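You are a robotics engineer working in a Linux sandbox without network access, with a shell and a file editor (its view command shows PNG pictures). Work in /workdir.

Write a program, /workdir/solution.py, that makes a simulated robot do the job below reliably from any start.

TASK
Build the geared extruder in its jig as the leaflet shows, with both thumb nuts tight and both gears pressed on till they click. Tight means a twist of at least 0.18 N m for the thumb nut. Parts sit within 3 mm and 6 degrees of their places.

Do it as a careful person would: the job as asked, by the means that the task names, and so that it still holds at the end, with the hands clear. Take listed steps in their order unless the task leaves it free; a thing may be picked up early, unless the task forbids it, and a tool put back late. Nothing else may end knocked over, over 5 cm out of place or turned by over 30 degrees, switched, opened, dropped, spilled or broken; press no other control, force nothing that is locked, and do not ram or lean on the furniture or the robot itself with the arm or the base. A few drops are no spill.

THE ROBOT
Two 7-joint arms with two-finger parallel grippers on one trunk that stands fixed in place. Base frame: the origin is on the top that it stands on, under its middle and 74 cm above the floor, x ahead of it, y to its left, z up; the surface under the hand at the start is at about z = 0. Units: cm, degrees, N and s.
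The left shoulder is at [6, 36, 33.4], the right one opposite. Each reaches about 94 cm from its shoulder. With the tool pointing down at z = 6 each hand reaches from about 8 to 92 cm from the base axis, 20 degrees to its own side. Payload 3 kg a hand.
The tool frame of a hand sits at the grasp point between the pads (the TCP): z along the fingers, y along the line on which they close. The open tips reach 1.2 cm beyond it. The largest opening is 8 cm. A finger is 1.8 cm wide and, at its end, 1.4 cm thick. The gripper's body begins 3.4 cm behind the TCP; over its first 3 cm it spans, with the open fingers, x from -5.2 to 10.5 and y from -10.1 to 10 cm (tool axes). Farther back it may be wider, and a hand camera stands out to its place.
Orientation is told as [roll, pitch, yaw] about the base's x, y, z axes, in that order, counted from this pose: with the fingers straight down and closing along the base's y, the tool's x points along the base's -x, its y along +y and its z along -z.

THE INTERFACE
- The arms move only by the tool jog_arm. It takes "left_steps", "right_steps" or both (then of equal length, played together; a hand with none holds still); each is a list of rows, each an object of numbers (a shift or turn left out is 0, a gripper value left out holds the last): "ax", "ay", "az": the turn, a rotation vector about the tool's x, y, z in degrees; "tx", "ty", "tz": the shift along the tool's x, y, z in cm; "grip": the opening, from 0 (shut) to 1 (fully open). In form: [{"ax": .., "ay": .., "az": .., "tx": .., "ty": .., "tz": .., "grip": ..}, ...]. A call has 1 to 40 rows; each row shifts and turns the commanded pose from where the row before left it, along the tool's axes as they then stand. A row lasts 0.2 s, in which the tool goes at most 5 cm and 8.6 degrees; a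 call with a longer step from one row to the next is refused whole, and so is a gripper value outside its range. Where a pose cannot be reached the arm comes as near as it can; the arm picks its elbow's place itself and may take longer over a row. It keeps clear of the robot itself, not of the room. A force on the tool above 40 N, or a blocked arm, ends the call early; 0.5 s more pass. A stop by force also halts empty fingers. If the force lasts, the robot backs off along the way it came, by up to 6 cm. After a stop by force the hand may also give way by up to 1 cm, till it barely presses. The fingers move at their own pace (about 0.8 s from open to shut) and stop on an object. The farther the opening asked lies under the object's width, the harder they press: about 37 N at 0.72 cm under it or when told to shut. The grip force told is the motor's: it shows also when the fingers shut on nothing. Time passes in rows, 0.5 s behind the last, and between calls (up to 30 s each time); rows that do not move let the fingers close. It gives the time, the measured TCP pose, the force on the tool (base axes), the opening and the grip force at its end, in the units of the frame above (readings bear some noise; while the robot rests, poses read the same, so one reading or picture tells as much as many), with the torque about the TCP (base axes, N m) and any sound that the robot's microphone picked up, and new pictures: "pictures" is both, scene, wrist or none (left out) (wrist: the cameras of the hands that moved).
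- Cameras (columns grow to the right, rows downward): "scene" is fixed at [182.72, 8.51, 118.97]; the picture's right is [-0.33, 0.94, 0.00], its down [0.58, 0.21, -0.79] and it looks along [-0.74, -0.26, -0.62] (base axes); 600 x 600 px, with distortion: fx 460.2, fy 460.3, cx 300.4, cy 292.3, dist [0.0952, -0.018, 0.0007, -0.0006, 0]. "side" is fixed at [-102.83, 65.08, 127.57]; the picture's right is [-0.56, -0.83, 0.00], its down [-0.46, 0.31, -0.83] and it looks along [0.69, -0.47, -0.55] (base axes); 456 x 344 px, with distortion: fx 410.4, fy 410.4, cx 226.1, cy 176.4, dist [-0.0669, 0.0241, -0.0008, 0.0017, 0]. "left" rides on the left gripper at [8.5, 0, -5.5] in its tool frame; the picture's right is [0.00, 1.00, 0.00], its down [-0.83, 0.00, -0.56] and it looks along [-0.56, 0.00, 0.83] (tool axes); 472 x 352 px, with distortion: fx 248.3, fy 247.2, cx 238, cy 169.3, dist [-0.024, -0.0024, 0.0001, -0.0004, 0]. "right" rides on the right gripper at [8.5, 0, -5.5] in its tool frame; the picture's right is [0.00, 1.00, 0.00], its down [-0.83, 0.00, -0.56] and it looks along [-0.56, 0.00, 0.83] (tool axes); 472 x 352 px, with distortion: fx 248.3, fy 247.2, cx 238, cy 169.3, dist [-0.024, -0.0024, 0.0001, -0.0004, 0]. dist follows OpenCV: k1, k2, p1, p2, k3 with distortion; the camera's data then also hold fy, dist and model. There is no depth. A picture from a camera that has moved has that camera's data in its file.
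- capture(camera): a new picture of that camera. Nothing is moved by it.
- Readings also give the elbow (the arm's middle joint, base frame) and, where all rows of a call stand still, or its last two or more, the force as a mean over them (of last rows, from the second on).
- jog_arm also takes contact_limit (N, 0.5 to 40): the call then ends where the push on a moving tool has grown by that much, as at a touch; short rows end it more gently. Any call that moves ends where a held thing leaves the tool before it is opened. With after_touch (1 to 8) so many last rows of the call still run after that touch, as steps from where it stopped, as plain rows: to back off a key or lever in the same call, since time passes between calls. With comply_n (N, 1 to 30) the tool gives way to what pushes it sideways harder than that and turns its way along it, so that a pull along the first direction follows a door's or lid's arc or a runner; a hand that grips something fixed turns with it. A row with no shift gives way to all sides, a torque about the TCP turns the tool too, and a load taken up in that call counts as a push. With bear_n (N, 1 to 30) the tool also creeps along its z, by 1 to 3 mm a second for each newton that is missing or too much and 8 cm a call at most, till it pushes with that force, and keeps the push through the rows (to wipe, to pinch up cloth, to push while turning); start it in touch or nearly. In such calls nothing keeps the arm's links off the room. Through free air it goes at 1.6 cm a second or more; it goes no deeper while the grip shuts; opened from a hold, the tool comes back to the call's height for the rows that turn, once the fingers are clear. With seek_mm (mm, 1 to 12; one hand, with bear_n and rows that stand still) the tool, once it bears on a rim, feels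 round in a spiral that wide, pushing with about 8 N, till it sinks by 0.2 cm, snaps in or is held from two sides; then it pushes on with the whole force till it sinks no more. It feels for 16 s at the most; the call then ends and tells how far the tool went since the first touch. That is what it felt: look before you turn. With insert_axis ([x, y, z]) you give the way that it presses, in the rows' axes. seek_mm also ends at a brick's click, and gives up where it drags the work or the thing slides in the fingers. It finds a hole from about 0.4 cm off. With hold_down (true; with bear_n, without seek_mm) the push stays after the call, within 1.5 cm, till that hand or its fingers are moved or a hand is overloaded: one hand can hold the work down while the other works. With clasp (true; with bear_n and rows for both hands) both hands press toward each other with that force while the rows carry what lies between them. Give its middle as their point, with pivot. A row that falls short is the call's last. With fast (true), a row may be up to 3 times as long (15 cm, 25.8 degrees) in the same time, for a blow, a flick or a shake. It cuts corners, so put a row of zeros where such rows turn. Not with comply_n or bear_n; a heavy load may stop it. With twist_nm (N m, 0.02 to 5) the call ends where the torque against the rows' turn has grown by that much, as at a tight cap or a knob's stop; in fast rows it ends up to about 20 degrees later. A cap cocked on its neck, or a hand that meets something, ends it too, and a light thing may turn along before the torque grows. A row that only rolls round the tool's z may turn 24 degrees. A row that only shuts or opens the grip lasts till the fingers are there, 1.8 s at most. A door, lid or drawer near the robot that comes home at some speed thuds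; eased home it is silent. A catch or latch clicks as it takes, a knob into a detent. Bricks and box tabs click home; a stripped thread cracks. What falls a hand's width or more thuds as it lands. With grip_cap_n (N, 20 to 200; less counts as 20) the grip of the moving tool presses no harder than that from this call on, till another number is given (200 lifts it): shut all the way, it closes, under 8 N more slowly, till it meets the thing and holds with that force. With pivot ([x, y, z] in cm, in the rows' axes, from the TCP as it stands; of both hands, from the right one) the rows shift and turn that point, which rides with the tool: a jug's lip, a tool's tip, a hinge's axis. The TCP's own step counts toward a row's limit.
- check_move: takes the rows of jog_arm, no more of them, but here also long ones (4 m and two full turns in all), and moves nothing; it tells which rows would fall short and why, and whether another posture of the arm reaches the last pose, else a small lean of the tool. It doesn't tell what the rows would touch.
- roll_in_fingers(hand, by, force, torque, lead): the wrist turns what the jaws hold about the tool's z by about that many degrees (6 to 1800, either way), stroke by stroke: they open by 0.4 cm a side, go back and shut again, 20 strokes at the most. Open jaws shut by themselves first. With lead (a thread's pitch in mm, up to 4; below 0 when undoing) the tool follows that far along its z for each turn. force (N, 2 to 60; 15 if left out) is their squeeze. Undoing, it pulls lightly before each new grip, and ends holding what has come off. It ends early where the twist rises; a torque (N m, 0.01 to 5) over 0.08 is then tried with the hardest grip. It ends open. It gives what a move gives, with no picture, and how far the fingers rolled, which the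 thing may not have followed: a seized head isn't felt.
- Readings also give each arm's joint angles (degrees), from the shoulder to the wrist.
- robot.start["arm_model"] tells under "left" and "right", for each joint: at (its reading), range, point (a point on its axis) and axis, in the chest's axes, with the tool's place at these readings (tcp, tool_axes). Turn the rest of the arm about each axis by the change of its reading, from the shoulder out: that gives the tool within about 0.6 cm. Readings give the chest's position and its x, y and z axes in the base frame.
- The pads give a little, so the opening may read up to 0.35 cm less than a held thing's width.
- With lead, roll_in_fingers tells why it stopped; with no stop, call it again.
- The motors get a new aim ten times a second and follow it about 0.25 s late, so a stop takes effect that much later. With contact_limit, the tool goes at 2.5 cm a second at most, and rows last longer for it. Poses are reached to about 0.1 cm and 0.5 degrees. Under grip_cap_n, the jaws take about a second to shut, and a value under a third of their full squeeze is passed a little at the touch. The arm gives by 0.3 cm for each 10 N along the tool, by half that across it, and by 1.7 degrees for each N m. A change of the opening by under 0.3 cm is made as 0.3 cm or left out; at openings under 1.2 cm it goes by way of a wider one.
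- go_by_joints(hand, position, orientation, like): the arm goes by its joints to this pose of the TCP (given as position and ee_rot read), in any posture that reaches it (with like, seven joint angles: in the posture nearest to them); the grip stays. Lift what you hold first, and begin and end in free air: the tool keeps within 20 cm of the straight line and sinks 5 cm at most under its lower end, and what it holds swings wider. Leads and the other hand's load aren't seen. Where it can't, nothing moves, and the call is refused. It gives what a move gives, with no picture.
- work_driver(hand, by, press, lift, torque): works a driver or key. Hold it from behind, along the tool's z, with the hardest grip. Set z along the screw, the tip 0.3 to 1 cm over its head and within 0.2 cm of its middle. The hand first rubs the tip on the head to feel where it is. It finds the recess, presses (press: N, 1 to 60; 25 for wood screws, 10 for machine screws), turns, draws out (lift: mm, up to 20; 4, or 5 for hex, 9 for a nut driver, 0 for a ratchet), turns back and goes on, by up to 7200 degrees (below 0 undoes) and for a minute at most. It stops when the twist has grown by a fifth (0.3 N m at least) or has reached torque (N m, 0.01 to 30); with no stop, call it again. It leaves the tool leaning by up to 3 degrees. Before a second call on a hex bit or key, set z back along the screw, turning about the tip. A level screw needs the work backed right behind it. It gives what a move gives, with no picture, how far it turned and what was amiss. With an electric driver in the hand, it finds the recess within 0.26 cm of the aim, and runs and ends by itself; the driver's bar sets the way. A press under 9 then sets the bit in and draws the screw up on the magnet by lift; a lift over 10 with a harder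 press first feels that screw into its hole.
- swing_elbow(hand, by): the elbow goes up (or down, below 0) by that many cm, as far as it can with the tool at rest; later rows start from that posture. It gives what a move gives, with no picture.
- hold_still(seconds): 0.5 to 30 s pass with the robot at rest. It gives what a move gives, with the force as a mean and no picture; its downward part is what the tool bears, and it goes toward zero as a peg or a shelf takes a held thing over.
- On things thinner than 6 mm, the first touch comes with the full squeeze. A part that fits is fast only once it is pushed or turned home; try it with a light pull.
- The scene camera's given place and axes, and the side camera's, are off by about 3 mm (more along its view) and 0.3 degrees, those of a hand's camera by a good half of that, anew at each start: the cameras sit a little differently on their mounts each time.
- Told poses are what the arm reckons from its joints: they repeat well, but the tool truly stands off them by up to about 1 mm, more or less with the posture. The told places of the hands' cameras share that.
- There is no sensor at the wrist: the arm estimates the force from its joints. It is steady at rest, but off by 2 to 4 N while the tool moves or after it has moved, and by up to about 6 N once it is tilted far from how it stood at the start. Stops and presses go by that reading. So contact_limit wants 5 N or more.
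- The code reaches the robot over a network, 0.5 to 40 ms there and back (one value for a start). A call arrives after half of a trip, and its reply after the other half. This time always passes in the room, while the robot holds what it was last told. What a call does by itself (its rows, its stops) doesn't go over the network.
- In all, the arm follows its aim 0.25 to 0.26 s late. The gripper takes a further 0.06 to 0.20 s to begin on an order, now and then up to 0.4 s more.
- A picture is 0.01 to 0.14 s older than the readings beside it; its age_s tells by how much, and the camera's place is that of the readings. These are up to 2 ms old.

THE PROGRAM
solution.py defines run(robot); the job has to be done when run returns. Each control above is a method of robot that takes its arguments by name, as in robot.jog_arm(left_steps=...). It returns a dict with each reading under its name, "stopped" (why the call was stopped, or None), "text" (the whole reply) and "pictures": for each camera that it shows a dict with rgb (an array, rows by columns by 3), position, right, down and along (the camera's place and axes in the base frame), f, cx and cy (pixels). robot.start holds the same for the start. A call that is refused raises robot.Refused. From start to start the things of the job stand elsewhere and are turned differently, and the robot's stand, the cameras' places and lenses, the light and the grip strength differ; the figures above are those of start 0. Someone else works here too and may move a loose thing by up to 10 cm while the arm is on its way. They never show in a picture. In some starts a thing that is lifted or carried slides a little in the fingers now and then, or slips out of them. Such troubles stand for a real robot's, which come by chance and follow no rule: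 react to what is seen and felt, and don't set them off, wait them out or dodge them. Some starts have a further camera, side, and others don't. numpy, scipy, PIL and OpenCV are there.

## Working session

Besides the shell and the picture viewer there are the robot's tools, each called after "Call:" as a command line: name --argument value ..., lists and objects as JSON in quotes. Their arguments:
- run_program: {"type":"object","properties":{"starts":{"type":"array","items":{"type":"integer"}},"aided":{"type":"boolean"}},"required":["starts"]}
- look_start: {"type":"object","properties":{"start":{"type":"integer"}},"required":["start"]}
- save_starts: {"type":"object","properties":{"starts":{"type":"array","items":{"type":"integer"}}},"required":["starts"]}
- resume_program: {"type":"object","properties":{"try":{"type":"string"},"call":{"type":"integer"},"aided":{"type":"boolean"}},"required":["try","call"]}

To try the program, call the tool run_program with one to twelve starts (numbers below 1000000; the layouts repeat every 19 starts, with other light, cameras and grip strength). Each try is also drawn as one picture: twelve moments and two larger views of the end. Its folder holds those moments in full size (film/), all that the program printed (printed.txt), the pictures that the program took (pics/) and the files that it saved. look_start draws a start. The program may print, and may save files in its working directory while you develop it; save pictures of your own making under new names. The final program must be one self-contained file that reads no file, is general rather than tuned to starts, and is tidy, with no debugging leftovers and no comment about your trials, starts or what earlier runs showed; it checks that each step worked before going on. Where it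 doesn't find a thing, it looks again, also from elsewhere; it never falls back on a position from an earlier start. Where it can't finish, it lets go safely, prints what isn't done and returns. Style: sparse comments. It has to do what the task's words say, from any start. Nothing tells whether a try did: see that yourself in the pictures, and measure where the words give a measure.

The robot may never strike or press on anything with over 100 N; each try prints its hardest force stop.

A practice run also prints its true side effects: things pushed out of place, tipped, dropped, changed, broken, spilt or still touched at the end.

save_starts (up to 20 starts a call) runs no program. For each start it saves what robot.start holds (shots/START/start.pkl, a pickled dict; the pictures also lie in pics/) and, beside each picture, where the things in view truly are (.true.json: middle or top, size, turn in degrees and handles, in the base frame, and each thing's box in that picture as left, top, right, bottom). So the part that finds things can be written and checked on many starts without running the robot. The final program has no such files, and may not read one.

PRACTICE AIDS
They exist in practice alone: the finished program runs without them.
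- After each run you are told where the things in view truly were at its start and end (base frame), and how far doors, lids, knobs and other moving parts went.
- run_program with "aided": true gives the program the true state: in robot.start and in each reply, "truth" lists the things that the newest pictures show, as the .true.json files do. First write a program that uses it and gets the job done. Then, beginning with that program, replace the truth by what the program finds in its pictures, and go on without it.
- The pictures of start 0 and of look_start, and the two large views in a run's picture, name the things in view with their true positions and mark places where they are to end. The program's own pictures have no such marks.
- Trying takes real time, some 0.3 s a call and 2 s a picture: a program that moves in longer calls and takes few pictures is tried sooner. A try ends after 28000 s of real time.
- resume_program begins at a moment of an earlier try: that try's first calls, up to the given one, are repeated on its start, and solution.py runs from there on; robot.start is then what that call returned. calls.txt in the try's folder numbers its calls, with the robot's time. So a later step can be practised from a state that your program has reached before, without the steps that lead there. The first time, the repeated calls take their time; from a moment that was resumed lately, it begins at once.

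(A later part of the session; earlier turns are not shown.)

View /workdir/runs/053_start224/film.png

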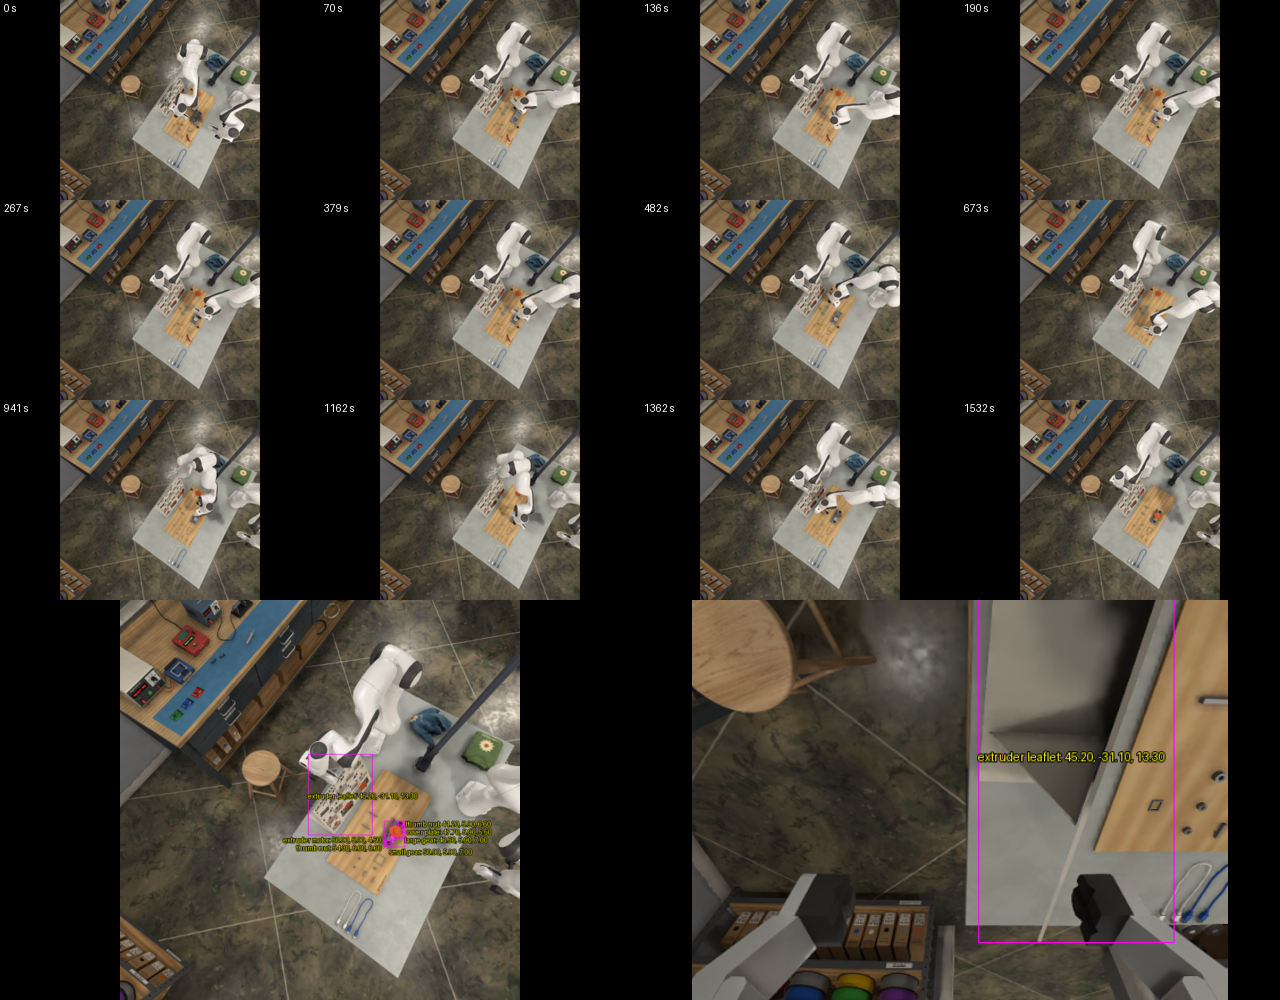

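```bash
cd /workdir; wc -l dev/p*.py; cat dev/mk.py; grep -n "^def \|^class \|    def " solution.py | awk -F: '$1>900' | cut -c1-110
```

```text
  203 dev/p1_geom.py
  240 dev/p2_kit.py
  323 dev/p3_vision.py
  211 dev/p4_world.py
  196 dev/p5_arm.py
  112 dev/p6_plan.py
  612 dev/p7_job.py
 1897 total
"""mk.py [final] [stop=N] [state=runs/x/stateNNN.pkl] [exp=file]"""
import sys,glob,base64,zlib
a=dict((x.split('=')+[1])[:2] for x in sys.argv[1:])
s=''.join(open(f).read() for f in sorted(glob.glob('/workdir/dev/p[0-9]_*.py')))
if 'final' not in a:
    s+=open('/workdir/dev/dbg.py').read()+'LIMIT=%s\n'%a.get('limit',4500)+'STOP=%s\nSTATE=%r\n'%(a.get('stop',99),base64.b64encode(zlib.compress(open(a['state'],'rb').read())) if 'state' in a else None)+open('/workdir/dev/hooks.py').read()
    if 'exp' in a: s+=open(a['exp']).read()
open('/workdir/solution.py','w').write(s);compile(s,'solution','exec');print(len(s.splitlines()),'lines')
import os,runpy,ast,builtins
os.chdir('/tmp');g=runpy.run_path('/workdir/solution.py');t=ast.parse(s)
stored={n.id for n in ast.walk(t) if isinstance(n,ast.Name) and not isinstance(n.ctx,ast.Load)}|{n.arg for n in ast.walk(t) if isinstance(n,ast.arg)}|{n.name for n in ast.walk(t) if isinstance(n,(ast.FunctionDef,ast.ExceptHandler))}
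bad={n.id for n in ast.walk(t) if isinstance(n,ast.Name)}-stored-set(g)-set(dir(builtins))-{'experiment'}
attrs=stored|{n.attr for n in ast.walk(t) if isinstance(n,ast.Attribute) and isinstance(n.ctx,ast.Store)}
bad|={n.attr for n in ast.walk(t) if isinstance(n,ast.Attribute) and ast.unparse(n.value) in('self','arm','self.arm','world','self.world','part')}-attrs
print('loads; undefined:',bad)
908:    def spot(self, kind, views, dismissed=(), fallen=False):
937:    def examine(self, part, views):
944:        def doubt_of(T):
951:        def fits(start, turns, reach):
988:class Mishap(Exception):
992:def tool_axes(yaw, pitch=0.0):
996:def camera_pose(place, R):
1000:def surface(x0, x1, y0, y1, z0, z1, step):
1012:def finger_points(width, gap):
1021:def eased(n):
1028:class Arm:
1029:    def __init__(self, robot, side):
1041:    def read(self, reply):
1054:    def _wrist(self, tools):
1061:    def twist(self, tools):
1066:    def bend(self, tools):
1076:    def strain(self, tools):
1091:    def wrist_points(self, tools):
1097:    def lifts(self, relief, tools, width, gap):
1102:    def way(self, start, end, stride=3.5):
1118:    def raise_elbow(self):
1125:    def untangle(self):
1132:    def jog(self, rows, **options):
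1135:    def follow(self, poses, **options):
1144:    def move(self, T, stride=3.5, **options):
1147:    def feel(self, T, stride=0.4):
1151:    def off(self, T):
1154:    def settle(self, T):
1158:    def rise(self, by, stride=0.6):
1163:    def grip(self, gap, **options):
1166:    def look(self):
1182:def grasps_of(kind):
1202:def lean_of(tools):
1206:def crowding(lifts):
1211:def plan_pick(part, grasps, widths, costs, arm, relief, shunned):
1234:def plan_rests(kind, goals, worth, arm, relief):
1250:def slide_starts(part, axes):
1267:def slides(part, arm, relief):
1328:def grasps_for(step):
1332:def sticks(step):
1337:def misfit(part, goal):
1347:class Builder:
1348:    def __init__(self, robot):
1357:    def go(self, poses):
1363:    def travel(self, goal):
1382:    def use(self, arm):
1389:    def look_from(self, tool):
1395:    def calibrate(self, views):
1406:    def wide_view(self, x, y):
1413:    def survey_views(self, aside=0.0):
1417:    def find_kit(self):
1438:    def viewpoints(self, arm, part):
1453:    def close_views(self, part):
1468:    def study(self, part):
1482:    def search(self, kind, near=None):
1484:        def around():
1504:    def seat_of(self, step):
1515:    def entered(self, part, step):
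1519:    def free_places(self, part):
1532:    def plan_direct(self, part, step, arms, relief):
1540:    def bother(self, arm):
1543:    def plan(self, part, step, arms):
1547:        def cheapest(body, takers):
1555:        def worth(T):
1559:        def goals_for(rests, leans):
1578:    def take(self, part, plan, grasp):
1602:    def check_load(self, view):
1613:    def let_go(self, wider=0.4):
1620:    def set_down(self, goal):
1629:    def hover(self, step):
1638:    def caught(self):
1647:    def insert(self, step):
1672:    def nudge(self, part):
1697:    def fetch(self, part, step):
1723:    def reach_down(self, tool, gap, clear):
1733:    def press(self, part, step, proud):
1745:    def tighten(self, part, step, proud):
1767:    def square_idler(self):
1774:    def centre_spring(self, part, step):
1784:    def right_guide(self):
1795:    def advance(self, part, step):
1828:    def locate(self, part, step):
1843:    def recover(self):
1856:    def withdraw(self):
1865:    def build(self, step):
1886:def run(robot):
```

```bash
cd /workdir; cat dev/p5*.py
```

```text
# ---------------------------------------------------------------- the arms

CAMERA = np.array([8.5, 0, -5.5])
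GAZE = np.array([-0.56, 0, 0.83])
ROW = ("tx", "ty", "tz", "ax", "ay", "az")
UPPER_ARM, FOREARM = 32.7, 39.3
OPEN = 8.0
TOUCH = 6.0


class Mishap(Exception):
    """Something did not work, and can be tried again."""


def tool_axes(yaw, pitch=0.0):
    return rot(EZ * yaw) @ rot(EY * pitch) @ DOWN


def camera_pose(place, R):
    return pose(np.asarray(place, float) - R @ CAMERA, R)


def surface(x0, x1, y0, y1, z0, z1, step):
    """Points on the sides of a box in the tool's axes, and on its face toward the finger tips."""
    x, y, z = np.meshgrid(*(np.linspace(a, b, 2 + int((b - a) / step)) for a, b in ((x0, x1), (y0, y1), (z0, z1))))
    return np.stack([x, y, z], -1)[(x == x0) | (x == x1) | (y == y0) | (y == y1) | (z == z1)]


PALM = np.concatenate([surface(-2, 2, -10.2, 10.2, -3.6, -3.4, 0.9), surface(-3, 3, -10.3, 10.3, -9, -5, 2),
                       surface(-5.2, -2.9, -2, 2, -6, -4.3, 0.9), surface(7.2, 10.7, -2, 2, -8, -4.7, 0.9),
                       surface(-6, 7, -6, 6, -20, -10, 3), surface(-4.5, 4.5, -4.5, 4.5, -29, -21, 3)])


@lru_cache(None)
def finger_points(width, gap):
    """Points on the room that the fingers take between these openings."""
    x, share, z = surface(-1, 1, 0, 2, -2.7, 1.2, 0.36).T
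    back = ramp(z, 1.2, -2.2)
    y = width / 2 + share / 2 * ((gap - width) / 2 + 1.45 + 1.2 * back)
    half = np.c_[x * (0.87 + 0.18 * back), y, z]
    return np.r_[half, half * [1, -1, 1]]


def eased(n):
    """Shares of a way for about n rows that start and end gently."""
    rows = np.arange(int(np.ceil(n)) + 3 if n > 1 else 1 + int(3 * n))
    speed = np.minimum(np.minimum(rows + 1, rows[::-1] + 0.5), 3)
    return np.cumsum(speed) / speed.sum()


class Arm:
    def __init__(self, robot, side):
        self.robot, self.side = robot, side
        self.sign = 1 if side == "left" else -1
        self.shoulder = np.array([6, 36 * self.sign, 33.4])
        self.home = pose((50, 44 * self.sign, 34), DOWN)
        self.calibrated, self.woods = False, []
        self.load = self.held = self.width = None  # the part in the fingers, its pose in the tool's axes, its width
        self.clicked = False
        self.read(robot.start)
        self.posture = self.joints
        self.mount = inv(self.T) @ camera_of(robot.start["pictures"][side])

    def read(self, reply):
        position, angles, self.gap = (reply[f"{self.side}_{k}"] for k in ("position", "ee_rot", "finger_gap"))
        self.T = pose(position, Rotation.from_euler("xyz", angles, degrees=True).as_matrix() @ DOWN)
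        self.force, self.torque = (np.array(reply[f"{self.side}_{k}"]) for k in ("ft_force", "wrist_torque"))
        self.elbow, self.joints = reply[f"{self.side}_elbow"], reply[f"{self.side}_joint angles"]
        self.clicked |= any(sound in str(reply.get("heard")) for sound in ("snap", "click"))
        if self.load:
            self.load.T = self.T @ self.held
            if self.gap < max(self.width - 0.45, 0.1):
                self.load = None
                raise Mishap("it slipped out of the fingers")
        return reply

    def _wrist(self, tools):
        """The wrist's middle, and the direction from it to the hand's axis."""
        along = tools[..., :3, 2]
        out = tools[..., :3, 3] - 20.7 * along - self.shoulder
        across = unit(out - along * np.sum(out * along, -1)[..., None])
        return self.shoulder + out - 8.8 * across, across

    def twist(self, tools):
        """The last joint's angle from the middle of its range."""
        x, y = (np.sum(self._wrist(tools)[1] * tools[..., :3, i], -1) for i in (0, 1))
        return wrap(np.degrees(np.arctan2(-y, -x)) + 45 * self.sign)

    def bend(self, tools):
        """How far the hand is bent inward and sideways from the forearm's line, with the elbow up."""
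        out = self._wrist(tools)[0] - self.shoulder
        stretch, ahead = norm(out), unit(out * (1, 1, 0))
        corner = np.arccos(np.clip((stretch ** 2 + FOREARM ** 2 - UPPER_ARM ** 2) / (2 * stretch * FOREARM), -1, 1))
        forearm = np.degrees(np.arccos(-out[..., 2] / stretch) - corner) - 12
        along = tools[..., :3, 2]
        hand = np.degrees(np.arctan2(np.sum(along * ahead, -1), -along[..., 2]))
        return forearm - hand, np.degrees(np.arcsin(np.abs(np.cross(ahead, along)[..., 2]).clip(0, 1)))

    def strain(self, tools):
        """A cost that grows toward the limits of the arm, and is infinite beyond them."""
        wrist = self._wrist(tools)[0] - self.shoulder
        stretch, twist = norm(wrist), np.abs(self.twist(tools))
        elbow = (wrist[..., 2] + np.sqrt(np.maximum((UPPER_ARM + FOREARM) ** 2 - stretch ** 2, 0))) * 0.45
        inward, sideways = self.bend(tools)
        crossing = norm((tools[..., :3, 3] - self.shoulder * (1, -1, 1))[..., :2])
        cost = (ramp(stretch, 68, 71) + 4 * ramp(stretch, 71, 71.8) + ramp(twist, 120, 150) + twist / 500
                + 1.5 * ramp(inward, 10, -15) + 2 * ramp(crossing, 34, 26))
        if self.side == "right":  # this arm reaches over the leaflet
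            cost = cost + 3 * ramp(elbow, 2, -3)
        steady = (inward > -15) & (sideways < np.maximum(1.5, 1.3 * (inward - 5)))
        apart = (crossing > 22) & (tools[..., 1, 3] * self.sign > -24)
        return np.where((stretch < 71.8) & (stretch > 24) & (twist < 150) & steady & apart, cost, np.inf)

    def wrist_points(self, tools):
        wrist, across = self._wrist(tools)
        axis = np.cross(tools[:, :3, 2], across)
        grid = product(np.arange(-6, 12.1, 2), np.arange(-5, 5.1, 2))
        return np.stack([wrist + a * axis + b * across - 5.5 * EZ for a, b in grid], 1)

    def lifts(self, relief, tools, width, gap):
        """For each margin, how far the hand has to be raised from each pose to be clear."""
        bulk = np.concatenate([apply_each(tools, PALM), self.wrist_points(tools)], 1)
        return np.maximum(relief.lifts(apply_each(tools, finger_points(width, gap))), relief.lifts(bulk)[[3, 3, 3, 4, 4]])

    def way(self, start, end, stride=3.5):
        """Poses along a way that curves round the shoulder, on which the hand turns as its last joint allows."""
        ends = []
        for T in (start, end):
            x, y, z = T[:3, 3] - self.shoulder
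            bearing = np.degrees(np.arctan2(y, x))
            R = rot(-EZ * bearing) @ T[:3, :3]
            lean, about = swing(-EZ, R[:, 2]), self.twist(T) - 45 * self.sign
            ends.append(np.r_[np.hypot(x, y), z, bearing, about + wrap(yaw_of(lean.T @ R @ DOWN) - about), rotvec(lean)])
        change, most = ends[1] - ends[0], np.abs(ends).max(0)
        sweep = np.radians(abs(change[2]))
        length = norm(np.r_[change[:2], most[0] * sweep])
        angle = abs(change[2] + change[3]) + norm(change[4:]) + norm(most[4:]) * sweep
        return [pose(self.shoulder, yaw=bearing) @ pose((out, 0, z), rot(lean) @ tool_axes(yaw))
                for out, z, bearing, yaw, *lean in ends[0] + eased(max(length / stride, angle / 8))[:, None] * change]

    def raise_elbow(self):
        """Puts the elbow up again if it has wandered to a side."""
        out = unit(self._wrist(self.T)[0] - self.shoulder)
        aside = np.cross(out, self.elbow - self.shoulder)
        if angle_between(np.cross(out, EZ), aside) > 22 and norm(aside) > 4:
            self.read(self.robot.swing_elbow(hand=self.side, by=30))

    def untangle(self):
        """Goes back to the usual posture if the wrist has flipped over."""
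        if abs(self.joints[4]) > 90:
            self.rise(max(0, 34 - self.T[2, 3]), 3)
            self.read(self.robot.go_by_joints(hand=self.side, position=self.home[:3, 3].tolist(),
                                              orientation=[0, 0, 0], like=self.posture))

    def jog(self, rows, **options):
        return self.read(self.robot.jog_arm(**{f"{self.side}_steps": rows}, **options))

    def follow(self, poses, **options):
        steps = [inv(a) @ b for a, b in zip([self.T] + poses, poses)]
        rows = [dict(zip(ROW, np.r_[step[:3, 3], rotvec(step)].tolist())) for step in steps]
        for first in range(0, len(rows), 40):
            reply = self.jog(rows[first:first + 40], **options)
            if reply["stopped"]:
                break
        return reply

    def move(self, T, stride=3.5, **options):
        return self.follow(self.way(self.T, T, stride), **options)

    def feel(self, T, stride=0.4):
        """Moves slowly; tells whether it touched something on the way."""
        return bool(self.move(T, stride, contact_limit=TOUCH)["stopped"])

    def off(self, T):
        return norm(self.T[:3, 3] - T[:3, 3]) + 0.03 * norm(rotvec(inv(self.T) @ T))

    def settle(self, T):
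        """Goes slowly to a pose, in a second go if the first falls short; tells whether nothing was in the way."""
        return not any(self.off(T) > 0.14 and self.feel(T) for _ in range(2))

    def rise(self, by, stride=0.6):
        goal = shifted(self.T, EZ * by)
        if all(self.move(goal, stride)["stopped"] for _ in range(3)):
            raise Mishap("the hand cannot be raised")

    def grip(self, gap, **options):
        return self.jog([{"grip": float(np.clip(gap / OPEN, 0, 1))}, {}], **options)

    def look(self):
        picture = self.jog([{}], pictures="wrist")["pictures"][self.side]
        wood = wood_colour(picture["rgb"])
        if wood is not None:
            self.woods.append(wood)
        return View(picture, self.T, self.gap, self.mount, np.median(self.woods, 0) if self.woods else WOOD)
```

```bash
cd /workdir; sed -n 1,330p dev/p7_job.py
```

```text
# ---------------------------------------------------------------- the job

# seat: the part's place in the kit's axes; on: the step whose part it goes onto; entry: how high over the seat it
# meets that; short: how high over the seat the fingers let go; width, yaws, tips: how they may hold it;
# press: the point on the part, the opening and the force with which the finger tips press it home.
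Step = namedtuple("Step", "name kind seat on entry short width yaws tips press")
FIRM, LIGHT = 30, 12
STEPS = {step.name: step for step in (
    Step("motor", MOTOR, (MOTOR_X, 0, 0.5), None, 1.7, 0,
         4.2, (0, 180), [(0, 0, 2.2)], None),
    Step("shaft bearing", BEARING, (SHAFT_X, 0, DECK), None, 0.4, 0.1,
         2.4, (0,), [(0, 0, 0.4)], ((0, 0, 0.8), 1.2, FIRM)),
    Step("drive shaft", SHAFT, (SHAFT_X, 0, DECK), "shaft bearing", 0.8, 0,
         0.8, (0,), [(0, 0, 2.75)], None),
    Step("idler arm", IDLER, (*PIVOT, DECK), None, 1.5, 0.15,
         1.4, (90, -90), [(0, -0.35, 0.2)], ((0.3, 1.4, 1.8), 0, LIGHT)),
    Step("idler bearing", BEARING, (*np.add(PIVOT, IDLER_PIN), DECK + 0.8), "idler arm", 1.0, 0.42,
         2.4, (0,), [(0, 0, 0.3)], ((0, 0, 0.8), 1.2, FIRM)),
    Step("spring", SPRING, (-5.6, 2.0, DECK + 0.6), None, 1.05, 0.58,
         2.2, (-90,), [(0, 0.2, -0.05)], None),
    Step("filament guide", GUIDE, (*SOCKET, DECK), None, 0.5, 0.1,
         1.4, (-90, 90), [(0, -0.25, 1.5)], None),
    Step("cover plate", COVER, (0, 0, POST_TOP), None, 2.7, 0,
         4.4, (0, 180), [(0.6, 0, -0.3), (0.6, 0, 0.15)], ((0.6, 0, 0.6), 2.5, LIGHT)),
    Step("first thumb nut", NUT, (STUDS_X[0], 0, COVER_TOP), None, 0.65, 0,
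         2.6, (55,), [(0, 0, 0.3)], None),
    Step("second thumb nut", NUT, (STUDS_X[1], 0, COVER_TOP), None, 0.65, 0,
         2.6, (55,), [(0, 0, 0.3)], None),
    Step("small gear", PINION, (MOTOR_X, 0, 5.1), "motor", 1.8, 0.2,
         1.5, (0,), [(0, 0, 1.15)], ((0, 0, 2.1), 0, FIRM)),
    Step("large gear", WHEEL, (SHAFT_X, 0, 5.1), "drive shaft", 2.0, 0.2,
         2.4, (0,), [(0, 0, 1.15)], ((0, 0, 2.1), 1.2, FIRM)),
)}
# The leaflet's order. A step that is named again is looked over again, since later work can shift its part.
ORDER = ("motor", "shaft bearing", "drive shaft", "idler arm", "idler bearing", "idler arm", "spring",
         "filament guide", "cover plate", "first thumb nut", "second thumb nut", "filament guide",
         "small gear", "large gear", "filament guide")
LOCKING = {NUT: "is not tight", PINION: "has not clicked", WHEEL: "has not clicked"}
SNUG, TIGHT = 0.25, 0.4  # N m
STROKE, LEAD = 116, 0.1


def grasps_for(step):
    return np.array([pose(np.add(tips, EZ * 1.2), tool_axes(yaw)) for tips in step.tips for yaw in step.yaws])


def sticks(step):
    """Whether the part, once started, would take the kit along if it were lifted."""
    return step.kind is BEARING or step.kind in LOCKING


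def misfit(part, goal):
    """How far the part is from the goal: sideways, in height and in degrees, other than as it is free to turn."""
    point = np.zeros(3) if part.kind is IDLER else part.shape.middle()
    away = apply(part.T, point) - apply(goal, point)
    angle = part.kind.tilt(part.T, goal)
    if part.kind in (MOTOR, GUIDE, COVER):
        angle = min(norm(rotvec(inv(goal) @ part.T @ S)) for S in part.kind.alike)
    return norm(away[:2]), away[2], angle


class Builder:
    def __init__(self, robot):
        self.robot = robot
        self.arms = Arm(robot, "left"), Arm(robot, "right")
        self.world = None
        self.built, self.shunned, self.dragged = {}, [], []

    # ---- getting about

    def go(self, poses):
        reply = self.arm.follow(poses)
        if reply["stopped"] or self.arm.off(poses[-1]) > 1.5:
            raise Mishap(f"the arm did not get there ({reply['stopped']})")
        self.arm.raise_elbow()

    def travel(self, goal):
        """Goes up, across and down, high enough to clear any loose part wherever it has been put."""
        arm, start = self.arm, self.arm.T
        relief = Relief(self.world.bodies(arm.load) if self.world else [], pole=6)  # the arm itself avoids the pole
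        loose = [p for p in self.world.loose() if p is not arm.load] if self.world else []
        floor = max([apply(p.T, p.shape.corners)[:, 2].max() for p in loose if p.kind is not SHAFT], default=0)
        cargo = apply(arm.held, arm.load.shape.wire) if arm.load else EZ[None] * 1.2
        stride = 2.5 if arm.load else 4.0
        for height in np.arange(min(start[2, 3], goal[2, 3]), 50):
            high = [shifted(T, EZ * max(0, height - T[2, 3])) for T in (start, goal)]
            way = np.array(arm.way(*high, 0.8))
            lowest = apply_each(way, cargo)
            if max(arm.lifts(relief, way, 0, round(arm.gap, 1))[-1].max(), relief.lifts(lowest)[-1].max(),
                   floor - lowest[..., 2].min()) < -1:
                break
        corners = [start] + high + [goal]
        legs = [arm.way(a, b, stride) for a, b in zip(corners, corners[1:]) if not np.allclose(a, b)]
        self.go(sum(legs, []) or [goal])

    def use(self, arm):
        if arm is not self.arm:
            self.travel(self.arm.home)
            self.arm = arm
        if not arm.calibrated:
            self.calibrate([])

    def look_from(self, tool):
        self.travel(tool)
        return self.arm.look()

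    # ---- looking

    def calibrate(self, views):
        """Finds how the camera sits on the hand, from views all round the frame."""
        arm, frame = self.arm, self.world.frame
        views = list(views)
        for yaw, pitch in ((0, 25), (0, 0), (-90, 0), (-175, 0)):
            R = tool_axes(yaw * arm.sign, pitch)
            views.append(self.look_from(camera_pose(frame.middle() - 17 * R @ GAZE, R)))
        T, arm.mount = calibrate(views, frame.T, arm.mount)
        self.world.move_kit(T)
        arm.calibrated = True

    def wide_view(self, x, y):
        """A view from high over this point, or from as near to there as the arm gets."""
        options = list(product(range(-20, 21), (20, 10, 0)))
        tools = np.array([camera_pose((x + ahead, y, 29), tool_axes(0, pitch)) for ahead, pitch in options])
        costs = self.arm.strain(tools) + [abs(ahead) + 0.25 * (20 - pitch) for ahead, pitch in options]
        return self.look_from(tools[costs.argmin()])

    def survey_views(self, aside=0.0):
        x, y, _ = apply(self.world.board.T, (0, -6, 0))
        return [self.wide_view(x + ahead, y + aside) for ahead in (-32, -14, 4, 21)]

    def find_kit(self):
        for arm in self.arms:
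            arm.rise(max(0, arm.home[2, 3] - arm.T[2, 3]), 3.5)
        self.arms[1].move(self.arms[1].home)
        for x, y in ((40, 0), (50, 12), (30, 12), (45, -12)):
            overview = self.look_from(camera_pose((x, y, 42), tool_axes(0, 20)))
            score, T = find_frame(overview)
            if score > 0.3:
                break
        else:
            raise Mishap("the frame is not to be seen")
        world = self.world = World(T)
        self.calibrate([overview])
        world.board.T = world.frame.T
        views = self.survey_views()
        world.fit_furniture([overview] + views)
        for kind in WANTED:
            score, T = world.spot(kind, views)
            if score > 1.4 * kind.sure:
                world.parts.append(Body(kind, T))

    def viewpoints(self, arm, part):
        """The tool's poses from which the arm can see the part closely, with a cost for each."""
        place, near = part.middle(), 13.5 + 0.6 * part.shape.radius()
        outward = unit(np.cross(place - arm.shoulder, EZ))
        tools, costs = [], []
        for yaw, lean, farther in product(range(0, 360, 20), (-20, 0, 15, 30), (0, 3, 7)):
            R = rot(outward * lean) @ tool_axes(yaw)
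            eye = place - (near + farther) * R @ GAZE
            tools.append(camera_pose(eye, R))
            costs.append(0.015 * abs(lean) + 0.2 * farther + 2 * ramp(angle_between(R @ GAZE, -EZ), 40, 70)
                         + 4 * self.world.hidden_share(part, eye))
        tools = np.array(tools)
        clear = arm.lifts(self.world.relief(), tools, 0, OPEN)[-1] < -1
        return tools, np.where(clear, costs + arm.strain(tools), np.inf)

    def close_views(self, part):
        tools, costs = self.viewpoints(self.arm, part)
        if np.isfinite(costs).sum() < 4:
            self.use(self.arms[self.arm is self.arms[0]])
            tools, costs = self.viewpoints(self.arm, part)
        views = []
        for _ in range(2 * np.isfinite(costs).any()):
            best = np.argmin(costs + np.abs(self.arm.twist(tools) - self.arm.twist(self.arm.T)) / 150)
            try:
                views.append(self.look_from(tools[best]))
            except Mishap as mishap:
                print(f"Looking at the {part.kind.name}: {mishap}")
            costs = costs + 4 * ramp(norm(tools[:, :3, :3] @ GAZE - tools[best, :3, :3] @ GAZE), 0.7, 0)
        return views

    def study(self, part):
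        """Takes a close look at a part; tells whether it is there."""
        world, views = self.world, self.close_views(part)
        if norm(part.middle() - world.frame.middle()) < 9:
            world.follow_frame(views)
        score, T = world.examine(part, views)
        place = apply(T, part.shape.middle())
        needed = 1.5 if norm(place - part.middle()) > 0.8 else 1.2 if part.seat is None else 0.7
        twin = any(p.kind is part.kind and norm(p.middle() - place) < 0.6 for p in world.bodies(part))
        if twin or score < needed * part.kind.sure + 0.1 * (part.kind in (BEARING, IDLER)):
            return False
        part.T = T
        return True

    def search(self, kind, near=None):
        """Looks for a part round where it was last, and then all over the table."""
        def around():
            return [self.wide_view(max(near[0] - 6, 14), max(near[1], -6) + aside) for aside in (-5, 5)]

        looks = [partial(self.survey_views, aside) for aside in (7, -5, 20)]
        for look in looks if near is None else [around] + looks:
            views, dismissed = look(), []
            for _ in range(3):
                score, T = self.world.spot(kind, views, dismissed, fallen=True)
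                if score < 0.8 * kind.sure:
                    break
                part = Body(kind, T)
                self.world.parts.append(part)
                if self.study(part):
                    return part
                self.world.parts.remove(part)
                dismissed.append(part.middle())
        raise Mishap("it is not to be seen")

    # ---- planning

    def seat_of(self, step):
        frame = self.world.frame.T
        T = frame @ pose(step.seat)
        if step.on:
            place = apply(self.built[step.on].T, np.subtract(step.seat, STEPS[step.on].seat) + EZ * step.entry)
            T = shifted(T, (place - T[:3, 3]) * (1, 1, 0))
        if step.kind is WHEEL:  # its teeth go between those of the small gear
            phase = wrap(yaw_of(inv(frame) @ self.built["small gear"].T), PINION.period)
            T = T @ pose(yaw=-phase * WHEEL.period / PINION.period)
        return T @ pose(yaw=-1.0 * (step.kind is IDLER))

    def entered(self, part, step):
        aside, proud, angle = misfit(part, self.seat_of(step))
        return aside < 0.6 and -0.6 < proud < step.entry + 0.25 and angle < 45

    def free_places(self, part):
        """A few clear patches of the board on which to set a part down, the best first."""
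        relief, radius = self.world.relief(part), part.shape.radius()
        places = apply(self.world.board.T, lattice((25, 10, 0), 1) + (0, -3, 0))
        around = places[:, None] + lattice((11, 11, 0), 0.5)
        heights, away = relief.maps[3][tuple(relief.cell(around).T)].T - BOARD, norm(around - places[:, None])
        room, headroom = (np.where(blocked, away, 11).min(1) for blocked in (np.abs(heights) > 0.2, heights > 4.5))
        merit, found = room.clip(0, radius + 4) + 0.25 * headroom - 0.03 * norm(places - part.middle()), []
        for _ in range(3):
            found.append(places[merit.argmax()])
            merit = merit - 9 * (norm(places - found[-1]) < 9)
        return found

    def plan_direct(self, part, step, arms, relief):
        """The best way to take the part as the step needs it held."""
        grasps, plans = grasps_for(step), []
        for arm in arms:
            costs = arm.strain(self.seat_of(step) @ grasps) + 0.3 * np.arange(len(grasps)) + self.bother(arm)
            plans.append(plan_pick(part, grasps, [step.width] * len(grasps), costs, arm, relief, self.shunned))
        return min(plans, key=lambda plan: plan.cost)

    def bother(self, arm):
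        return 0.6 * (arm is not self.arm) + 0.3 * (not arm.calibrated)

    def plan(self, part, step, arms):
        """How to take the part, the grasp, and where to set it down first if it cannot be taken as the step needs."""
        relief, kind, stages = self.world.relief(part), part.kind, []

        def cheapest(body, takers):
            plan = self.plan_direct(body, step, takers, relief)
            options = [(plan, grasps_for(step)[plan.index or 0], None)]
            for arm, costs, goals in (stage for stage in stages if stage[0] in takers):
                plan = plan_pick(body, *grasps_of(kind)[:2], costs, arm, relief, self.shunned)
                options.append((plan, grasps_of(kind)[0][plan.index or 0], goals[plan.index or 0]))
            return min(options, key=lambda option: option[0].cost)

        def worth(T):
            uneven = relief.lifts(apply(T, kind.shape.wire))[2] > 0.15
            return 99 if uneven else min(cheapest(Body(kind, T), self.arms)[0].cost, 99)

        def goals_for(rests, leans):
            return np.array([World.resting(kind, place, S[:3, :3] @ lean @ R, BOARD)
                             for place, R, S, lean in product(self.free_places(part), rests, spins(12), leans)])

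        best = cheapest(part, arms)
        for rests, enough in ((kind.rests[:1], 2.5), (kind.rests, 15)):
            if best[0].cost > enough:
                worths = [worth(T) + 0.6 * enough for T in goals_for(rests, [np.eye(3)])]
                for leans, extra in (([np.eye(3)], 0), (kind.leans, 5)):
                    if leans and best[0].cost > enough + extra:
                        goals = goals_for(rests, leans)
                        costs = np.repeat(worths, len(leans)) + extra + np.linspace(0, 0.6, len(goals))
                        for arm in self.arms:
                            stages.append((arm, *plan_rests(kind, goals, costs + self.bother(arm), arm, relief)))
                        best = cheapest(part, arms)
        return best

    # ---- handling

    def take(self, part, plan, grasp):
        arm, pick = self.arm, plan.pick
        up = unit(EZ - pick[:3, 1] * pick[2, 1])
        clear = np.max((apply(part.T, part.shape.corners) - pick[:3, 3]) @ up) + 1.5
        self.travel(shifted(pick, up * (clear + 1.5)))
        score, T = self.world.track(part, [arm.look()], 0.4, 1.0)
        if score < part.kind.sure:
            raise Mishap("it is no longer where it was")
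        pick, part.T = T @ inv(part.T) @ pick, T @ plan.relabel
        arm.grip(plan.gap)
        if arm.settle(shifted(pick, up * clear)):
            arm.settle(pick)
        if arm.off(pick) > 0.4:
            raise Mishap("the fingers met something beside it")
        before = arm.T
        arm.grip(0, grip_cap_n=200)
        if not -0.45 < arm.gap - plan.width < 0.25 + 0.08 * plan.width or arm.gap < 0.15:
            raise Mishap("the fingers did not close on it")
        arm.load, arm.width = part, min(arm.gap, plan.width)
        part.seat, part.placed, part.worked, part.locked = None, False, 0, False
        arm.held = shifted(inv(grasp), apply(inv(before), pick[:3, 3]) * (1, 0, 1))
        arm.move(shifted(arm.T, up * 3), 0.6)
        self.check_load(arm.look())

    def check_load(self, view):
        """Sees how the part now lies in the fingers."""
        arm, part = self.arm, self.arm.load
        sights, axes = self.world.sights([view], part.kind, part.middle(), part), arm.T[:3, :3]
        T = refine(sights, part.T, spread=(0.03, 0.03, 0.003, 0.05, 0.1, 0.2), axes=axes, reaches=(4, 3, 2, 2, 1.5))
        _, slid = climb(sights, T, [axes[:, 1]], [axes[:, 2]], (10, 5, 2))
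        slid = refine(sights, slid, spread=(0.02, 0.03, 0.3, 0.1, 5, 0.2), axes=axes)
        if match(sights, slid)[0] > match(sights, T)[0] + 0.05:
            T = slid
        arm.held, part.T = inv(arm.T) @ T, T

    def let_go(self, wider=0.4):
        arm = self.arm
        arm.load = None
```

```bash
cd /workdir; sed -n 330,612p dev/p7_job.py; cat dev/hooks.py
```

```text
        arm.load = None
        arm.grip(arm.gap + wider)
        arm.rise(3.5)
        arm.grip(OPEN)

    def set_down(self, goal):
        arm = self.arm
        self.travel(shifted(goal @ inv(arm.held), EZ * 2))
        self.check_load(arm.look())
        tool = goal @ inv(arm.held)
        arm.settle(shifted(tool, EZ * 0.6))
        arm.feel(shifted(tool, -EZ * 0.3), 0.1)
        self.let_go(1.0)

    def hover(self, step):
        """Holds the part over its seat and looks; gives the tool's pose with which it would be seated."""
        arm, world = self.arm, self.world
        self.travel(shifted(self.seat_of(step) @ inv(arm.held), EZ * (step.entry + 2)))
        view = arm.look()
        self.check_load(view)
        world.follow_frame([view])
        return self.seat_of(step) @ inv(arm.held)

    def caught(self):
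        """Whether the held part is stopped on both sides, and so has gone onto its pin or shaft."""
        arm, here, stops = self.arm, self.arm.T, []
        for side in (1, -1):
            if arm.feel(here @ pose(EY * 0.55 * side), 0.05):
                stops.append(arm.T)
        arm.feel(blend(*stops, 0.5) if len(stops) == 2 else here, 0.1)
        return len(stops) == 2

    def insert(self, step):
        """Lowers the held part to its seat, and feels for the way in if it does not go straight in."""
        arm = self.arm
        deep = step.short + np.clip(0.45 * (step.entry - step.short), 0.17, 0.4)
        widths = {NUT: (2,), SPRING: ()}.get(step.kind, (3, 4))
        for attempt in range(3):
            tool = self.hover(step)
            if arm.settle(shifted(tool, EZ * (step.entry + 0.35))):
                arm.feel(shifted(arm.T, EZ * (tool[2, 3] + (step.short or -0.2) - arm.T[2, 3])), 0.12)
            for width in widths:
                if deep < arm.T[2, 3] - tool[2, 3] < step.entry + 0.4:
                    if not arm.jog([{}] * 3, bear_n=9, seek_mm=width)["stopped"]:
                        arm.jog([{}] * 5, bear_n=1)
                        break
            away = arm.T[:3, 3] - tool[:3, 3]
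            if step.kind is NUT and away[2] < step.entry + 0.4:  # its thread takes at a touch, and would lift the kit
                return
            if norm(away[:2]) < 0.6 and away[2] > -0.4:
                if away[2] < deep + 0.03 or (sticks(step) and self.caught()):
                    return
                if step.kind is SPRING and attempt and away[2] < step.entry + 0.25:
                    return
            arm.rise(step.entry + 2 - away[2])
        raise Mishap("it does not go in")

    def nudge(self, part):
        """Slides a part that the fingers cannot get round to a freer place."""
        relief, options = self.world.relief(part), []
        for arm in self.arms:
            for cost, start, way, on_top in slides(part, arm, relief):
                again = on_top * sum(angle_between(way, other) < 15 for other in self.dragged)
                options.append((-cost - again - 3 * self.bother(arm), arm, start, way, on_top))
        if not options:
            raise Mishap("the fingers cannot get at it")
        _, arm, start, way, on_top = best_of(options)
        self.use(arm)
        self.reach_down(shifted(start, EZ * 0.6 * on_top), 0, 2)
        if on_top:
            self.dragged.append(way)
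            arm.feel(shifted(start, -EZ * 0.4), 0.08)
            arm.move(shifted(arm.T, -EZ * 0.2), 0.08)
            arm.move(shifted(arm.T, way), 0.2, contact_limit=2.5 * TOUCH)
            part.T = shifted(part.T, (arm.T - start)[:3, 3] * (0.6, 0.6, 0))
        else:
            arm.feel(shifted(start, way), 0.3)
            part.T = shifted(part.T, (arm.T - start)[:3, 3] * 0.9)
            arm.feel(shifted(arm.T, -unit(way) * 0.5))
        arm.rise(6)
        arm.grip(OPEN)

    def fetch(self, part, step):
        """Puts the part in, or else down in a way in which it can be taken better."""
        plan, grasp, rest = self.plan(part, step, self.arms)
        if plan.arm not in (None, self.arm):
            self.use(plan.arm)
            if not self.study(part):
                raise Mishap("it is no longer where it was")
            plan, grasp, rest = self.plan(part, step, [self.arm])
        if np.isinf(plan.cost):
            self.nudge(part)
            return
        self.shunned.append(plan.pick)
        self.take(part, plan, grasp)
        self.shunned.pop()
        if rest is not None:
            self.set_down(rest)
            return
        self.arm.clicked = False
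        self.insert(step)
        part.placed = step.kind in (*LOCKING, COVER)
        if step.kind is NUT:
            self.arm.jog([{"az": STROKE / 14}] * 14, bear_n=5)
        self.let_go(0.7 if step.kind is NUT else 0.4)

    # ---- finishing

    def reach_down(self, tool, gap, clear):
        """Comes down to a pose from this far above it, with the fingers at this opening."""
        arm = self.arm
        self.travel(shifted(tool, EZ * (clear + 1.5)))
        arm.grip(gap)
        if arm.settle(shifted(tool, EZ * clear)):
            arm.settle(tool)
        if arm.off(tool) > 0.5:
            raise Mishap("the fingers met something on their way down")

    def press(self, part, step, proud):
        arm, (point, gap, force) = self.arm, step.press
        self.reach_down(self.seat_of(step) @ pose(np.add(point, EZ * (1.5 + max(proud, 0))), DOWN), gap, 0)
        for push in range(LIGHT, force + 1, 9):
            arm.jog([{}] * 9, bear_n=push)
        if step.kind in LOCKING and not arm.clicked:
            arm.jog([{"tz": 0.04}] * 4)
        arm.jog([{}] * 9, bear_n=1)
        part.worked, part.locked = part.worked + 1, arm.clicked
        arm.rise(3)
        arm.grip(OPEN)

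    def tighten(self, part, step, proud):
        """Runs the nut down till it is snug, and then withstands well over the twist asked for in three strokes on end."""
        arm, seat = self.arm, self.seat_of(step) @ pose(np.add(step.tips[0], EZ * 1.2), DOWN)
        self.reach_down(shifted(seat, EZ * max(proud, 0)), 3.3, 1.6)
        stops = 0
        for _ in range(36):
            away = apply(inv(arm.T), seat[:3, 3] + EZ * max(proud, 0.05))
            back = (yaw_of(arm.T @ inv(seat)) - STROKE / 2) / 6
            arm.jog([{"grip": 3.3 / OPEN}, dict(zip(ROW, away.tolist()))] + [{"az": back}] * 6 + [{}, {"grip": 0}],
                    grip_cap_n=200 if stops else 20)
            if abs(arm.gap - step.width) > 0.5:
                raise Mishap("it is not between the fingers")
            rows, twist = (40, TIGHT) if stops else (6, SNUG)
            resisted = "torque" in str(arm.jog([{"az": STROKE / rows}] * rows, twist_nm=twist)["stopped"])
            stops = stops + 1 if resisted else 0
            part.locked = stops > 3
            if part.locked:
                break
            proud -= LEAD * (STROKE / 2 - yaw_of(arm.T @ inv(seat))) / 360
        part.worked += 1
        self.let_go(0.9)

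    def square_idler(self):
        """Swings the idler arm clear of the spring's place, by closing the fingers loosely round its paddle."""
        idler = self.world.frame.T @ pose((*PIVOT, DECK), yaw=-2.4)
        self.reach_down(idler @ pose((-0.06, 5.95, 2.5), tool_axes(-90)), 4.0, 1.2)
        self.arm.jog([{"grip": gap / OPEN} for gap in np.linspace(3.5, 1.45, 6).tolist()] + [{}])
        self.let_go(1.0)

    def centre_spring(self, part, step):
        """Slides a spring that leans on one end into its channel, by closing the fingers loosely round it."""
        self.square_idler()
        tool = shifted(self.seat_of(step) @ grasps_for(step)[0], EZ * (step.short + 0.12))
        aside = float(np.clip(apply(inv(tool), part.middle())[1], -0.3, 0.3))
        self.reach_down(tool @ pose(EY * aside), 3.6, 1.7)
        self.arm.jog([{"ty": -aside / 4, "grip": gap / OPEN} for gap in (3.1, 2.7, 2.3, 1.9)] + [{}])
        self.let_go(0.7)
        part.worked += 1

    def right_guide(self):
        """Pushes the top of the filament guide back upright with one finger tip, beside its fitting."""
        arm, R = self.arm, rot(EX * -34 * ("large gear" in self.built)) @ DOWN
        way = [self.world.frame.T @ pose((SOCKET[0] + 1.25, SOCKET[1] + ahead, DECK + high), R) @ pose((0, -OPEN / 2, -1.2))
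               for ahead, high in ((2.3, 1.45), (1.45, 1.45), (0.45, 1.75))]
        self.reach_down(way[0], OPEN, 3.5)
        if arm.settle(way[1]):
            arm.feel(way[2], 0.07)
        arm.move(way[0], 0.15)
        arm.rise(5)

    def advance(self, part, step):
        """Brings the part, as just seen, one move nearer to being built in; tells whether it already is."""
        aside, proud, angle = misfit(part, self.seat_of(step))
        if step.kind is NUT or (step.kind is SPRING and proud < 0.12):  # it has no room to lean
            angle = 0
        inside = self.entered(part, step) and angle < 15
        home = part.worked > 2 or (part.locked and step.kind is not NUT)  # by feel or by its click
        seated = inside and proud < (0.4 if home else 0.25) and angle < 10
        stuck = inside and sticks(step) and (proud < step.entry - 0.12 or step.kind is NUT)
        fast = seated and (part.locked or step.kind not in LOCKING) and (proud < 0.15 or step.kind is not NUT)
        due = inside and part.worked < (1 if fast else 2 + stuck)
        if inside and step.kind is IDLER and not -4.5 < yaw_of(inv(self.world.frame.T) @ part.T) < 0.6:
            self.square_idler()
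        elif due and step.kind is NUT:
            self.tighten(part, step, proud)
        elif due and step.press and (sticks(step) or proud > 0.18):
            self.press(part, step, proud)
        elif seated:
            return True
        elif stuck or (part.locked and aside < 1):
            raise Mishap("it sticks short of its seat")
        elif step.kind is SPRING and self.entered(part, step) and part.worked < 2:
            self.centre_spring(part, step)
        elif step.kind is GUIDE and "cover plate" in self.built:
            if aside > 1.5:
                raise Mishap("it has left its socket, and the cover plate is in the way")
            self.right_guide()
        else:
            self.fetch(part, step)
        return False

    # ---- the whole

    def locate(self, part, step):
        """Looks closely at the part, or at any that the step can use; searches if it is not there."""
        if part not in self.world.parts:
            seat = self.seat_of(step)[:3, 3]
            part = min(self.world.loose(step.kind), key=lambda p: norm(p.middle() - seat), default=None)
        if part is None:
            return self.search(step.kind)
        if not self.entered(part, step):
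            part.T = shifted(part.T, EZ * min(0, self.world.relief(part).lifts(apply(part.T, part.shape.wire))[0]))
            self.use(self.plan(part, step, self.arms)[0].arm or self.arm)
        if self.study(part) or (self.entered(part, step) and self.study(part)):
            return part
        self.world.parts.remove(part)
        return self.search(step.kind, part.middle())

    def recover(self):
        """Puts down what the hand still holds, and gets the hand clear."""
        arm, part = self.arm, self.arm.load
        if part:
            try:
                arm.rise(3)
                self.set_down(World.resting(part.kind, self.free_places(part)[0], part.T[:3, :3], BOARD))
                return
            except (Mishap, self.robot.Refused) as mishap:
                print(f"{part.kind.name}: {mishap}")
        self.let_go(0.6)
        arm.untangle()

    def withdraw(self):
        for _ in range(3):
            try:
                if self.arm.load or self.arm.gap < OPEN - 0.5:
                    self.recover()
                return self.travel(self.arm.home)
            except (Mishap, self.robot.Refused) as mishap:
                print(f"Withdrawing: {mishap}")

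    def build(self, step):
        part, mishaps = self.built.pop(step.name, None), 0
        self.shunned, self.dragged = [], []
        for _ in range(20):
            try:
                part = self.locate(part, step)
                if self.advance(part, step):
                    part.seat = inv(self.world.frame.T) @ part.T
                    self.built[step.name] = part
                    return
            except (Mishap, self.robot.Refused) as mishap:
                print(f"{step.name}: {mishap}")
                self.recover()
                mishaps += 1
                if mishaps > 7:
                    break
                if mishaps % 3 == 0 and part in self.world.loose() and not self.entered(part, step):
                    self.world.parts.remove(part)  # it may have been mistaken
        raise Mishap(f"the {step.name} could not be built in")


def run(robot):
    builder = Builder(robot)
    try:
        builder.find_kit()
        for name in ORDER:
            builder.build(STEPS[name])
    except Exception as error:
        print(f"Stopped: {error}.")
    builder.withdraw()
    faults = [f"the {name} is not built in" for name in STEPS if name not in builder.built]
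    faults += [f"the {name} {LOCKING[p.kind]}" for name, p in builder.built.items() if p.kind in LOCKING and not p.locked]
    print(f"Not done: {'; '.join(faults)}." if faults else "The extruder is built.")
@hook(Builder, '__init__')
def _(orig, b, robot): orig(b, robot); D['b'] = b
@hook(Arm, 'look')
def _(orig, a):
    v = orig(a); v.meta = (D.setdefault('pics', 0), a.T, a.gap, a.side, np.median(a.woods, 0)); D['pics'] += 1; return v
def event(name, part, views):
    b = D['b']; EVENTS.append((name, b.world.parts.index(part) if part in b.world.parts else getattr(part, 'name', None), [v.meta for v in views], dump(b), D['truth']))
@hook(Builder, 'advance')
def _(orig, b, part, step):
    if b.entered(part, step): log('MISFIT', np.array(misfit(part, b.seat_of(step))), 'kit', brief(inv(b.world.frame.T) @ part.T))
    return orig(b, part, step)
@hook(Builder, 'locate')
def _(orig, b, *a):
    keep(b); pickle.dump(EVENTS, open('events.pkl', 'wb'))
    if time.time() - D['t0'] > LIMIT: log('TIME LIMIT'); raise SystemExit
    return orig(b, *a)
for _n in ('press', 'tighten', 'square_idler', 'centre_spring', 'right_guide', 'recover', 'search', 'caught', 'set_down', 'nudge'):
    @hook(Builder, _n)
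    def _(orig, b, *a, n=_n): log('>>', n); return orig(b, *a)
@hook(World, 'examine')
def _(orig, w, part, views):
    event('examine', part, views)
    sc, T = orig(w, part, views); log('examine', part.kind.name, '%.2f' % sc, brief(T), terr(part.kind, T)); snap('ex', views, [(part, T)]); return sc, T
@hook(World, 'spot')
def _(orig, w, kind, *a, **k):
    event('spot', kind, a[0]); sc, T = orig(w, kind, *a, **k); log('spot', kind.name, '%.2f' % sc, brief(T) if T is not None else None); return sc, T
@hook(World, 'track')
def _(orig, w, body, views, *a, **k):
    event('track', body, views); sc, T = orig(w, body, views, *a, **k); log('track', body.kind.name, '%.2f' % sc, 'moved', T[:3, 3] - body.T[:3, 3], '%.1f' % yaw_of(T @ inv(body.T)))
    load = D['b'].arm.load
    snap('tr', views, ([(load, load.T)] if load else []) + [(body, T)]); return sc, T
@hook(Arm, 'feel')
def _(orig, a, T, *r):
    o = orig(a, T, *r); D.setdefault('errs', []).append(np.rint(np.r_[(a.T[:3, 3] - T[:3, 3]) * 100, norm(rotvec(a.T @ inv(T))) * 10]).astype(int).tolist()); return o
@hook(Arm, 'settle')
def _(orig, a, *r):
    D['errs'] = []; o = orig(a, *r); log('settle', *D['errs']); return o
@hook(Arm, 'jog')
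def _(orig, a, rows, **k):
    o = orig(a, rows, **k)
    if 'twist_nm' in k and (o['stopped'] or k['twist_nm'] > .3):
        yaw = yaw_of(a.T[:3, :3] @ DOWN); orig(a, [{}], pictures='wrist')
        c = [t for t in D['truth'] if t['name'] == 'thumb nut' and norm(np.subtract(t['centre'], a.T[:3, 3])) < 2]
        log('NUT', k['twist_nm'], 'stop' if o['stopped'] else 'FREE', 'hand %.0f' % yaw, *[(t['yaw'], t['centre'][2]) for t in c])
    return o
@hook(Builder, 'calibrate')
def _(orig, b, *r):
    orig(b, *r); log('calibrated', b.arm.side, brief(b.world.frame.T), 'mount', b.arm.mount[:3, 3])
@hook(Builder, 'plan')
def _(orig, b, *a):
    p, g, rest = orig(b, *a)
    if p.arm is None: log('plan NONE'); return p, g, rest
    log('plan %.2f' % p.cost, p.arm.side, 'gap %.1f yaw %.0f lean %.0f' % (p.gap, yaw_of(p.pick[:3, :3] @ DOWN), lean_of(p.pick)), 'direct' if rest is None else 'tips %s via ' % apply(g, EZ * 1.2) + brief(rest)); return p, g, rest
@hook(Builder, 'check_load')
def _(orig, b, view):
    a = b.arm; event('load', a.load, [view]); h = a.held; r = orig(b, view); p = a.load; m = p.shape.middle()
    log('load gap %.2f' % a.gap, 'score %.2f' % match(b.world.sights([view], p.kind, p.middle(), p), p.T)[0], 'change', apply(a.held, m) - apply(h, m), rotvec(a.held @ inv(h)), terr(p.kind, p.T)); snap('ld', [view], [(p, p.T)]); return r
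@hook(Builder, 'insert')
def _(orig, b, step, *a):
    keep(b); r = orig(b, step, *a); log('inserted', r, 'at', brief(inv(b.seat_of(step)) @ b.arm.T @ b.arm.held)); return r
@hook(Builder, 'build')
def _(orig, b, step):
    D['order'] = D.get('order', -1) + 1
    if D['order'] < D.get('skip', 0): return
    if D['order'] >= STOP: raise SystemExit
    log('=== STEP', D['order'], step.name, 'real %.0f' % (time.time() - D['t0'])); return orig(b, step)
@hook(Builder, 'find_kit')
def _(orig, b):
    if STATE: restore(b, pickle.loads(zlib.decompress(base64.b64decode(STATE))))
    else: orig(b)
    if 'experiment' in globals(): experiment(b); raise SystemExit
for _n in ('build', 'find_kit'):
    @hook(Builder, _n)
    def _(orig, b, *a):
        try: return orig(b, *a)
        except Mishap: raise
        except Exception: traceback.print_exc(file=LOG); raise
_run = run
def run(robot):
    try: _run(Spy(robot))
    except SystemExit: pass
    except Exception as e: traceback.print_exc(file=LOG); print(repr(e))
    pickle.dump(EVENTS, open('events.pkl', 'wb')); print('built', len(D['b'].built))
    if D['b'].world: keep(D['b'])
    log('END real %.0f cpu %.0f' % (time.time() - D['t0'], time.process_time()), 'built', len(D['b'].built))
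```

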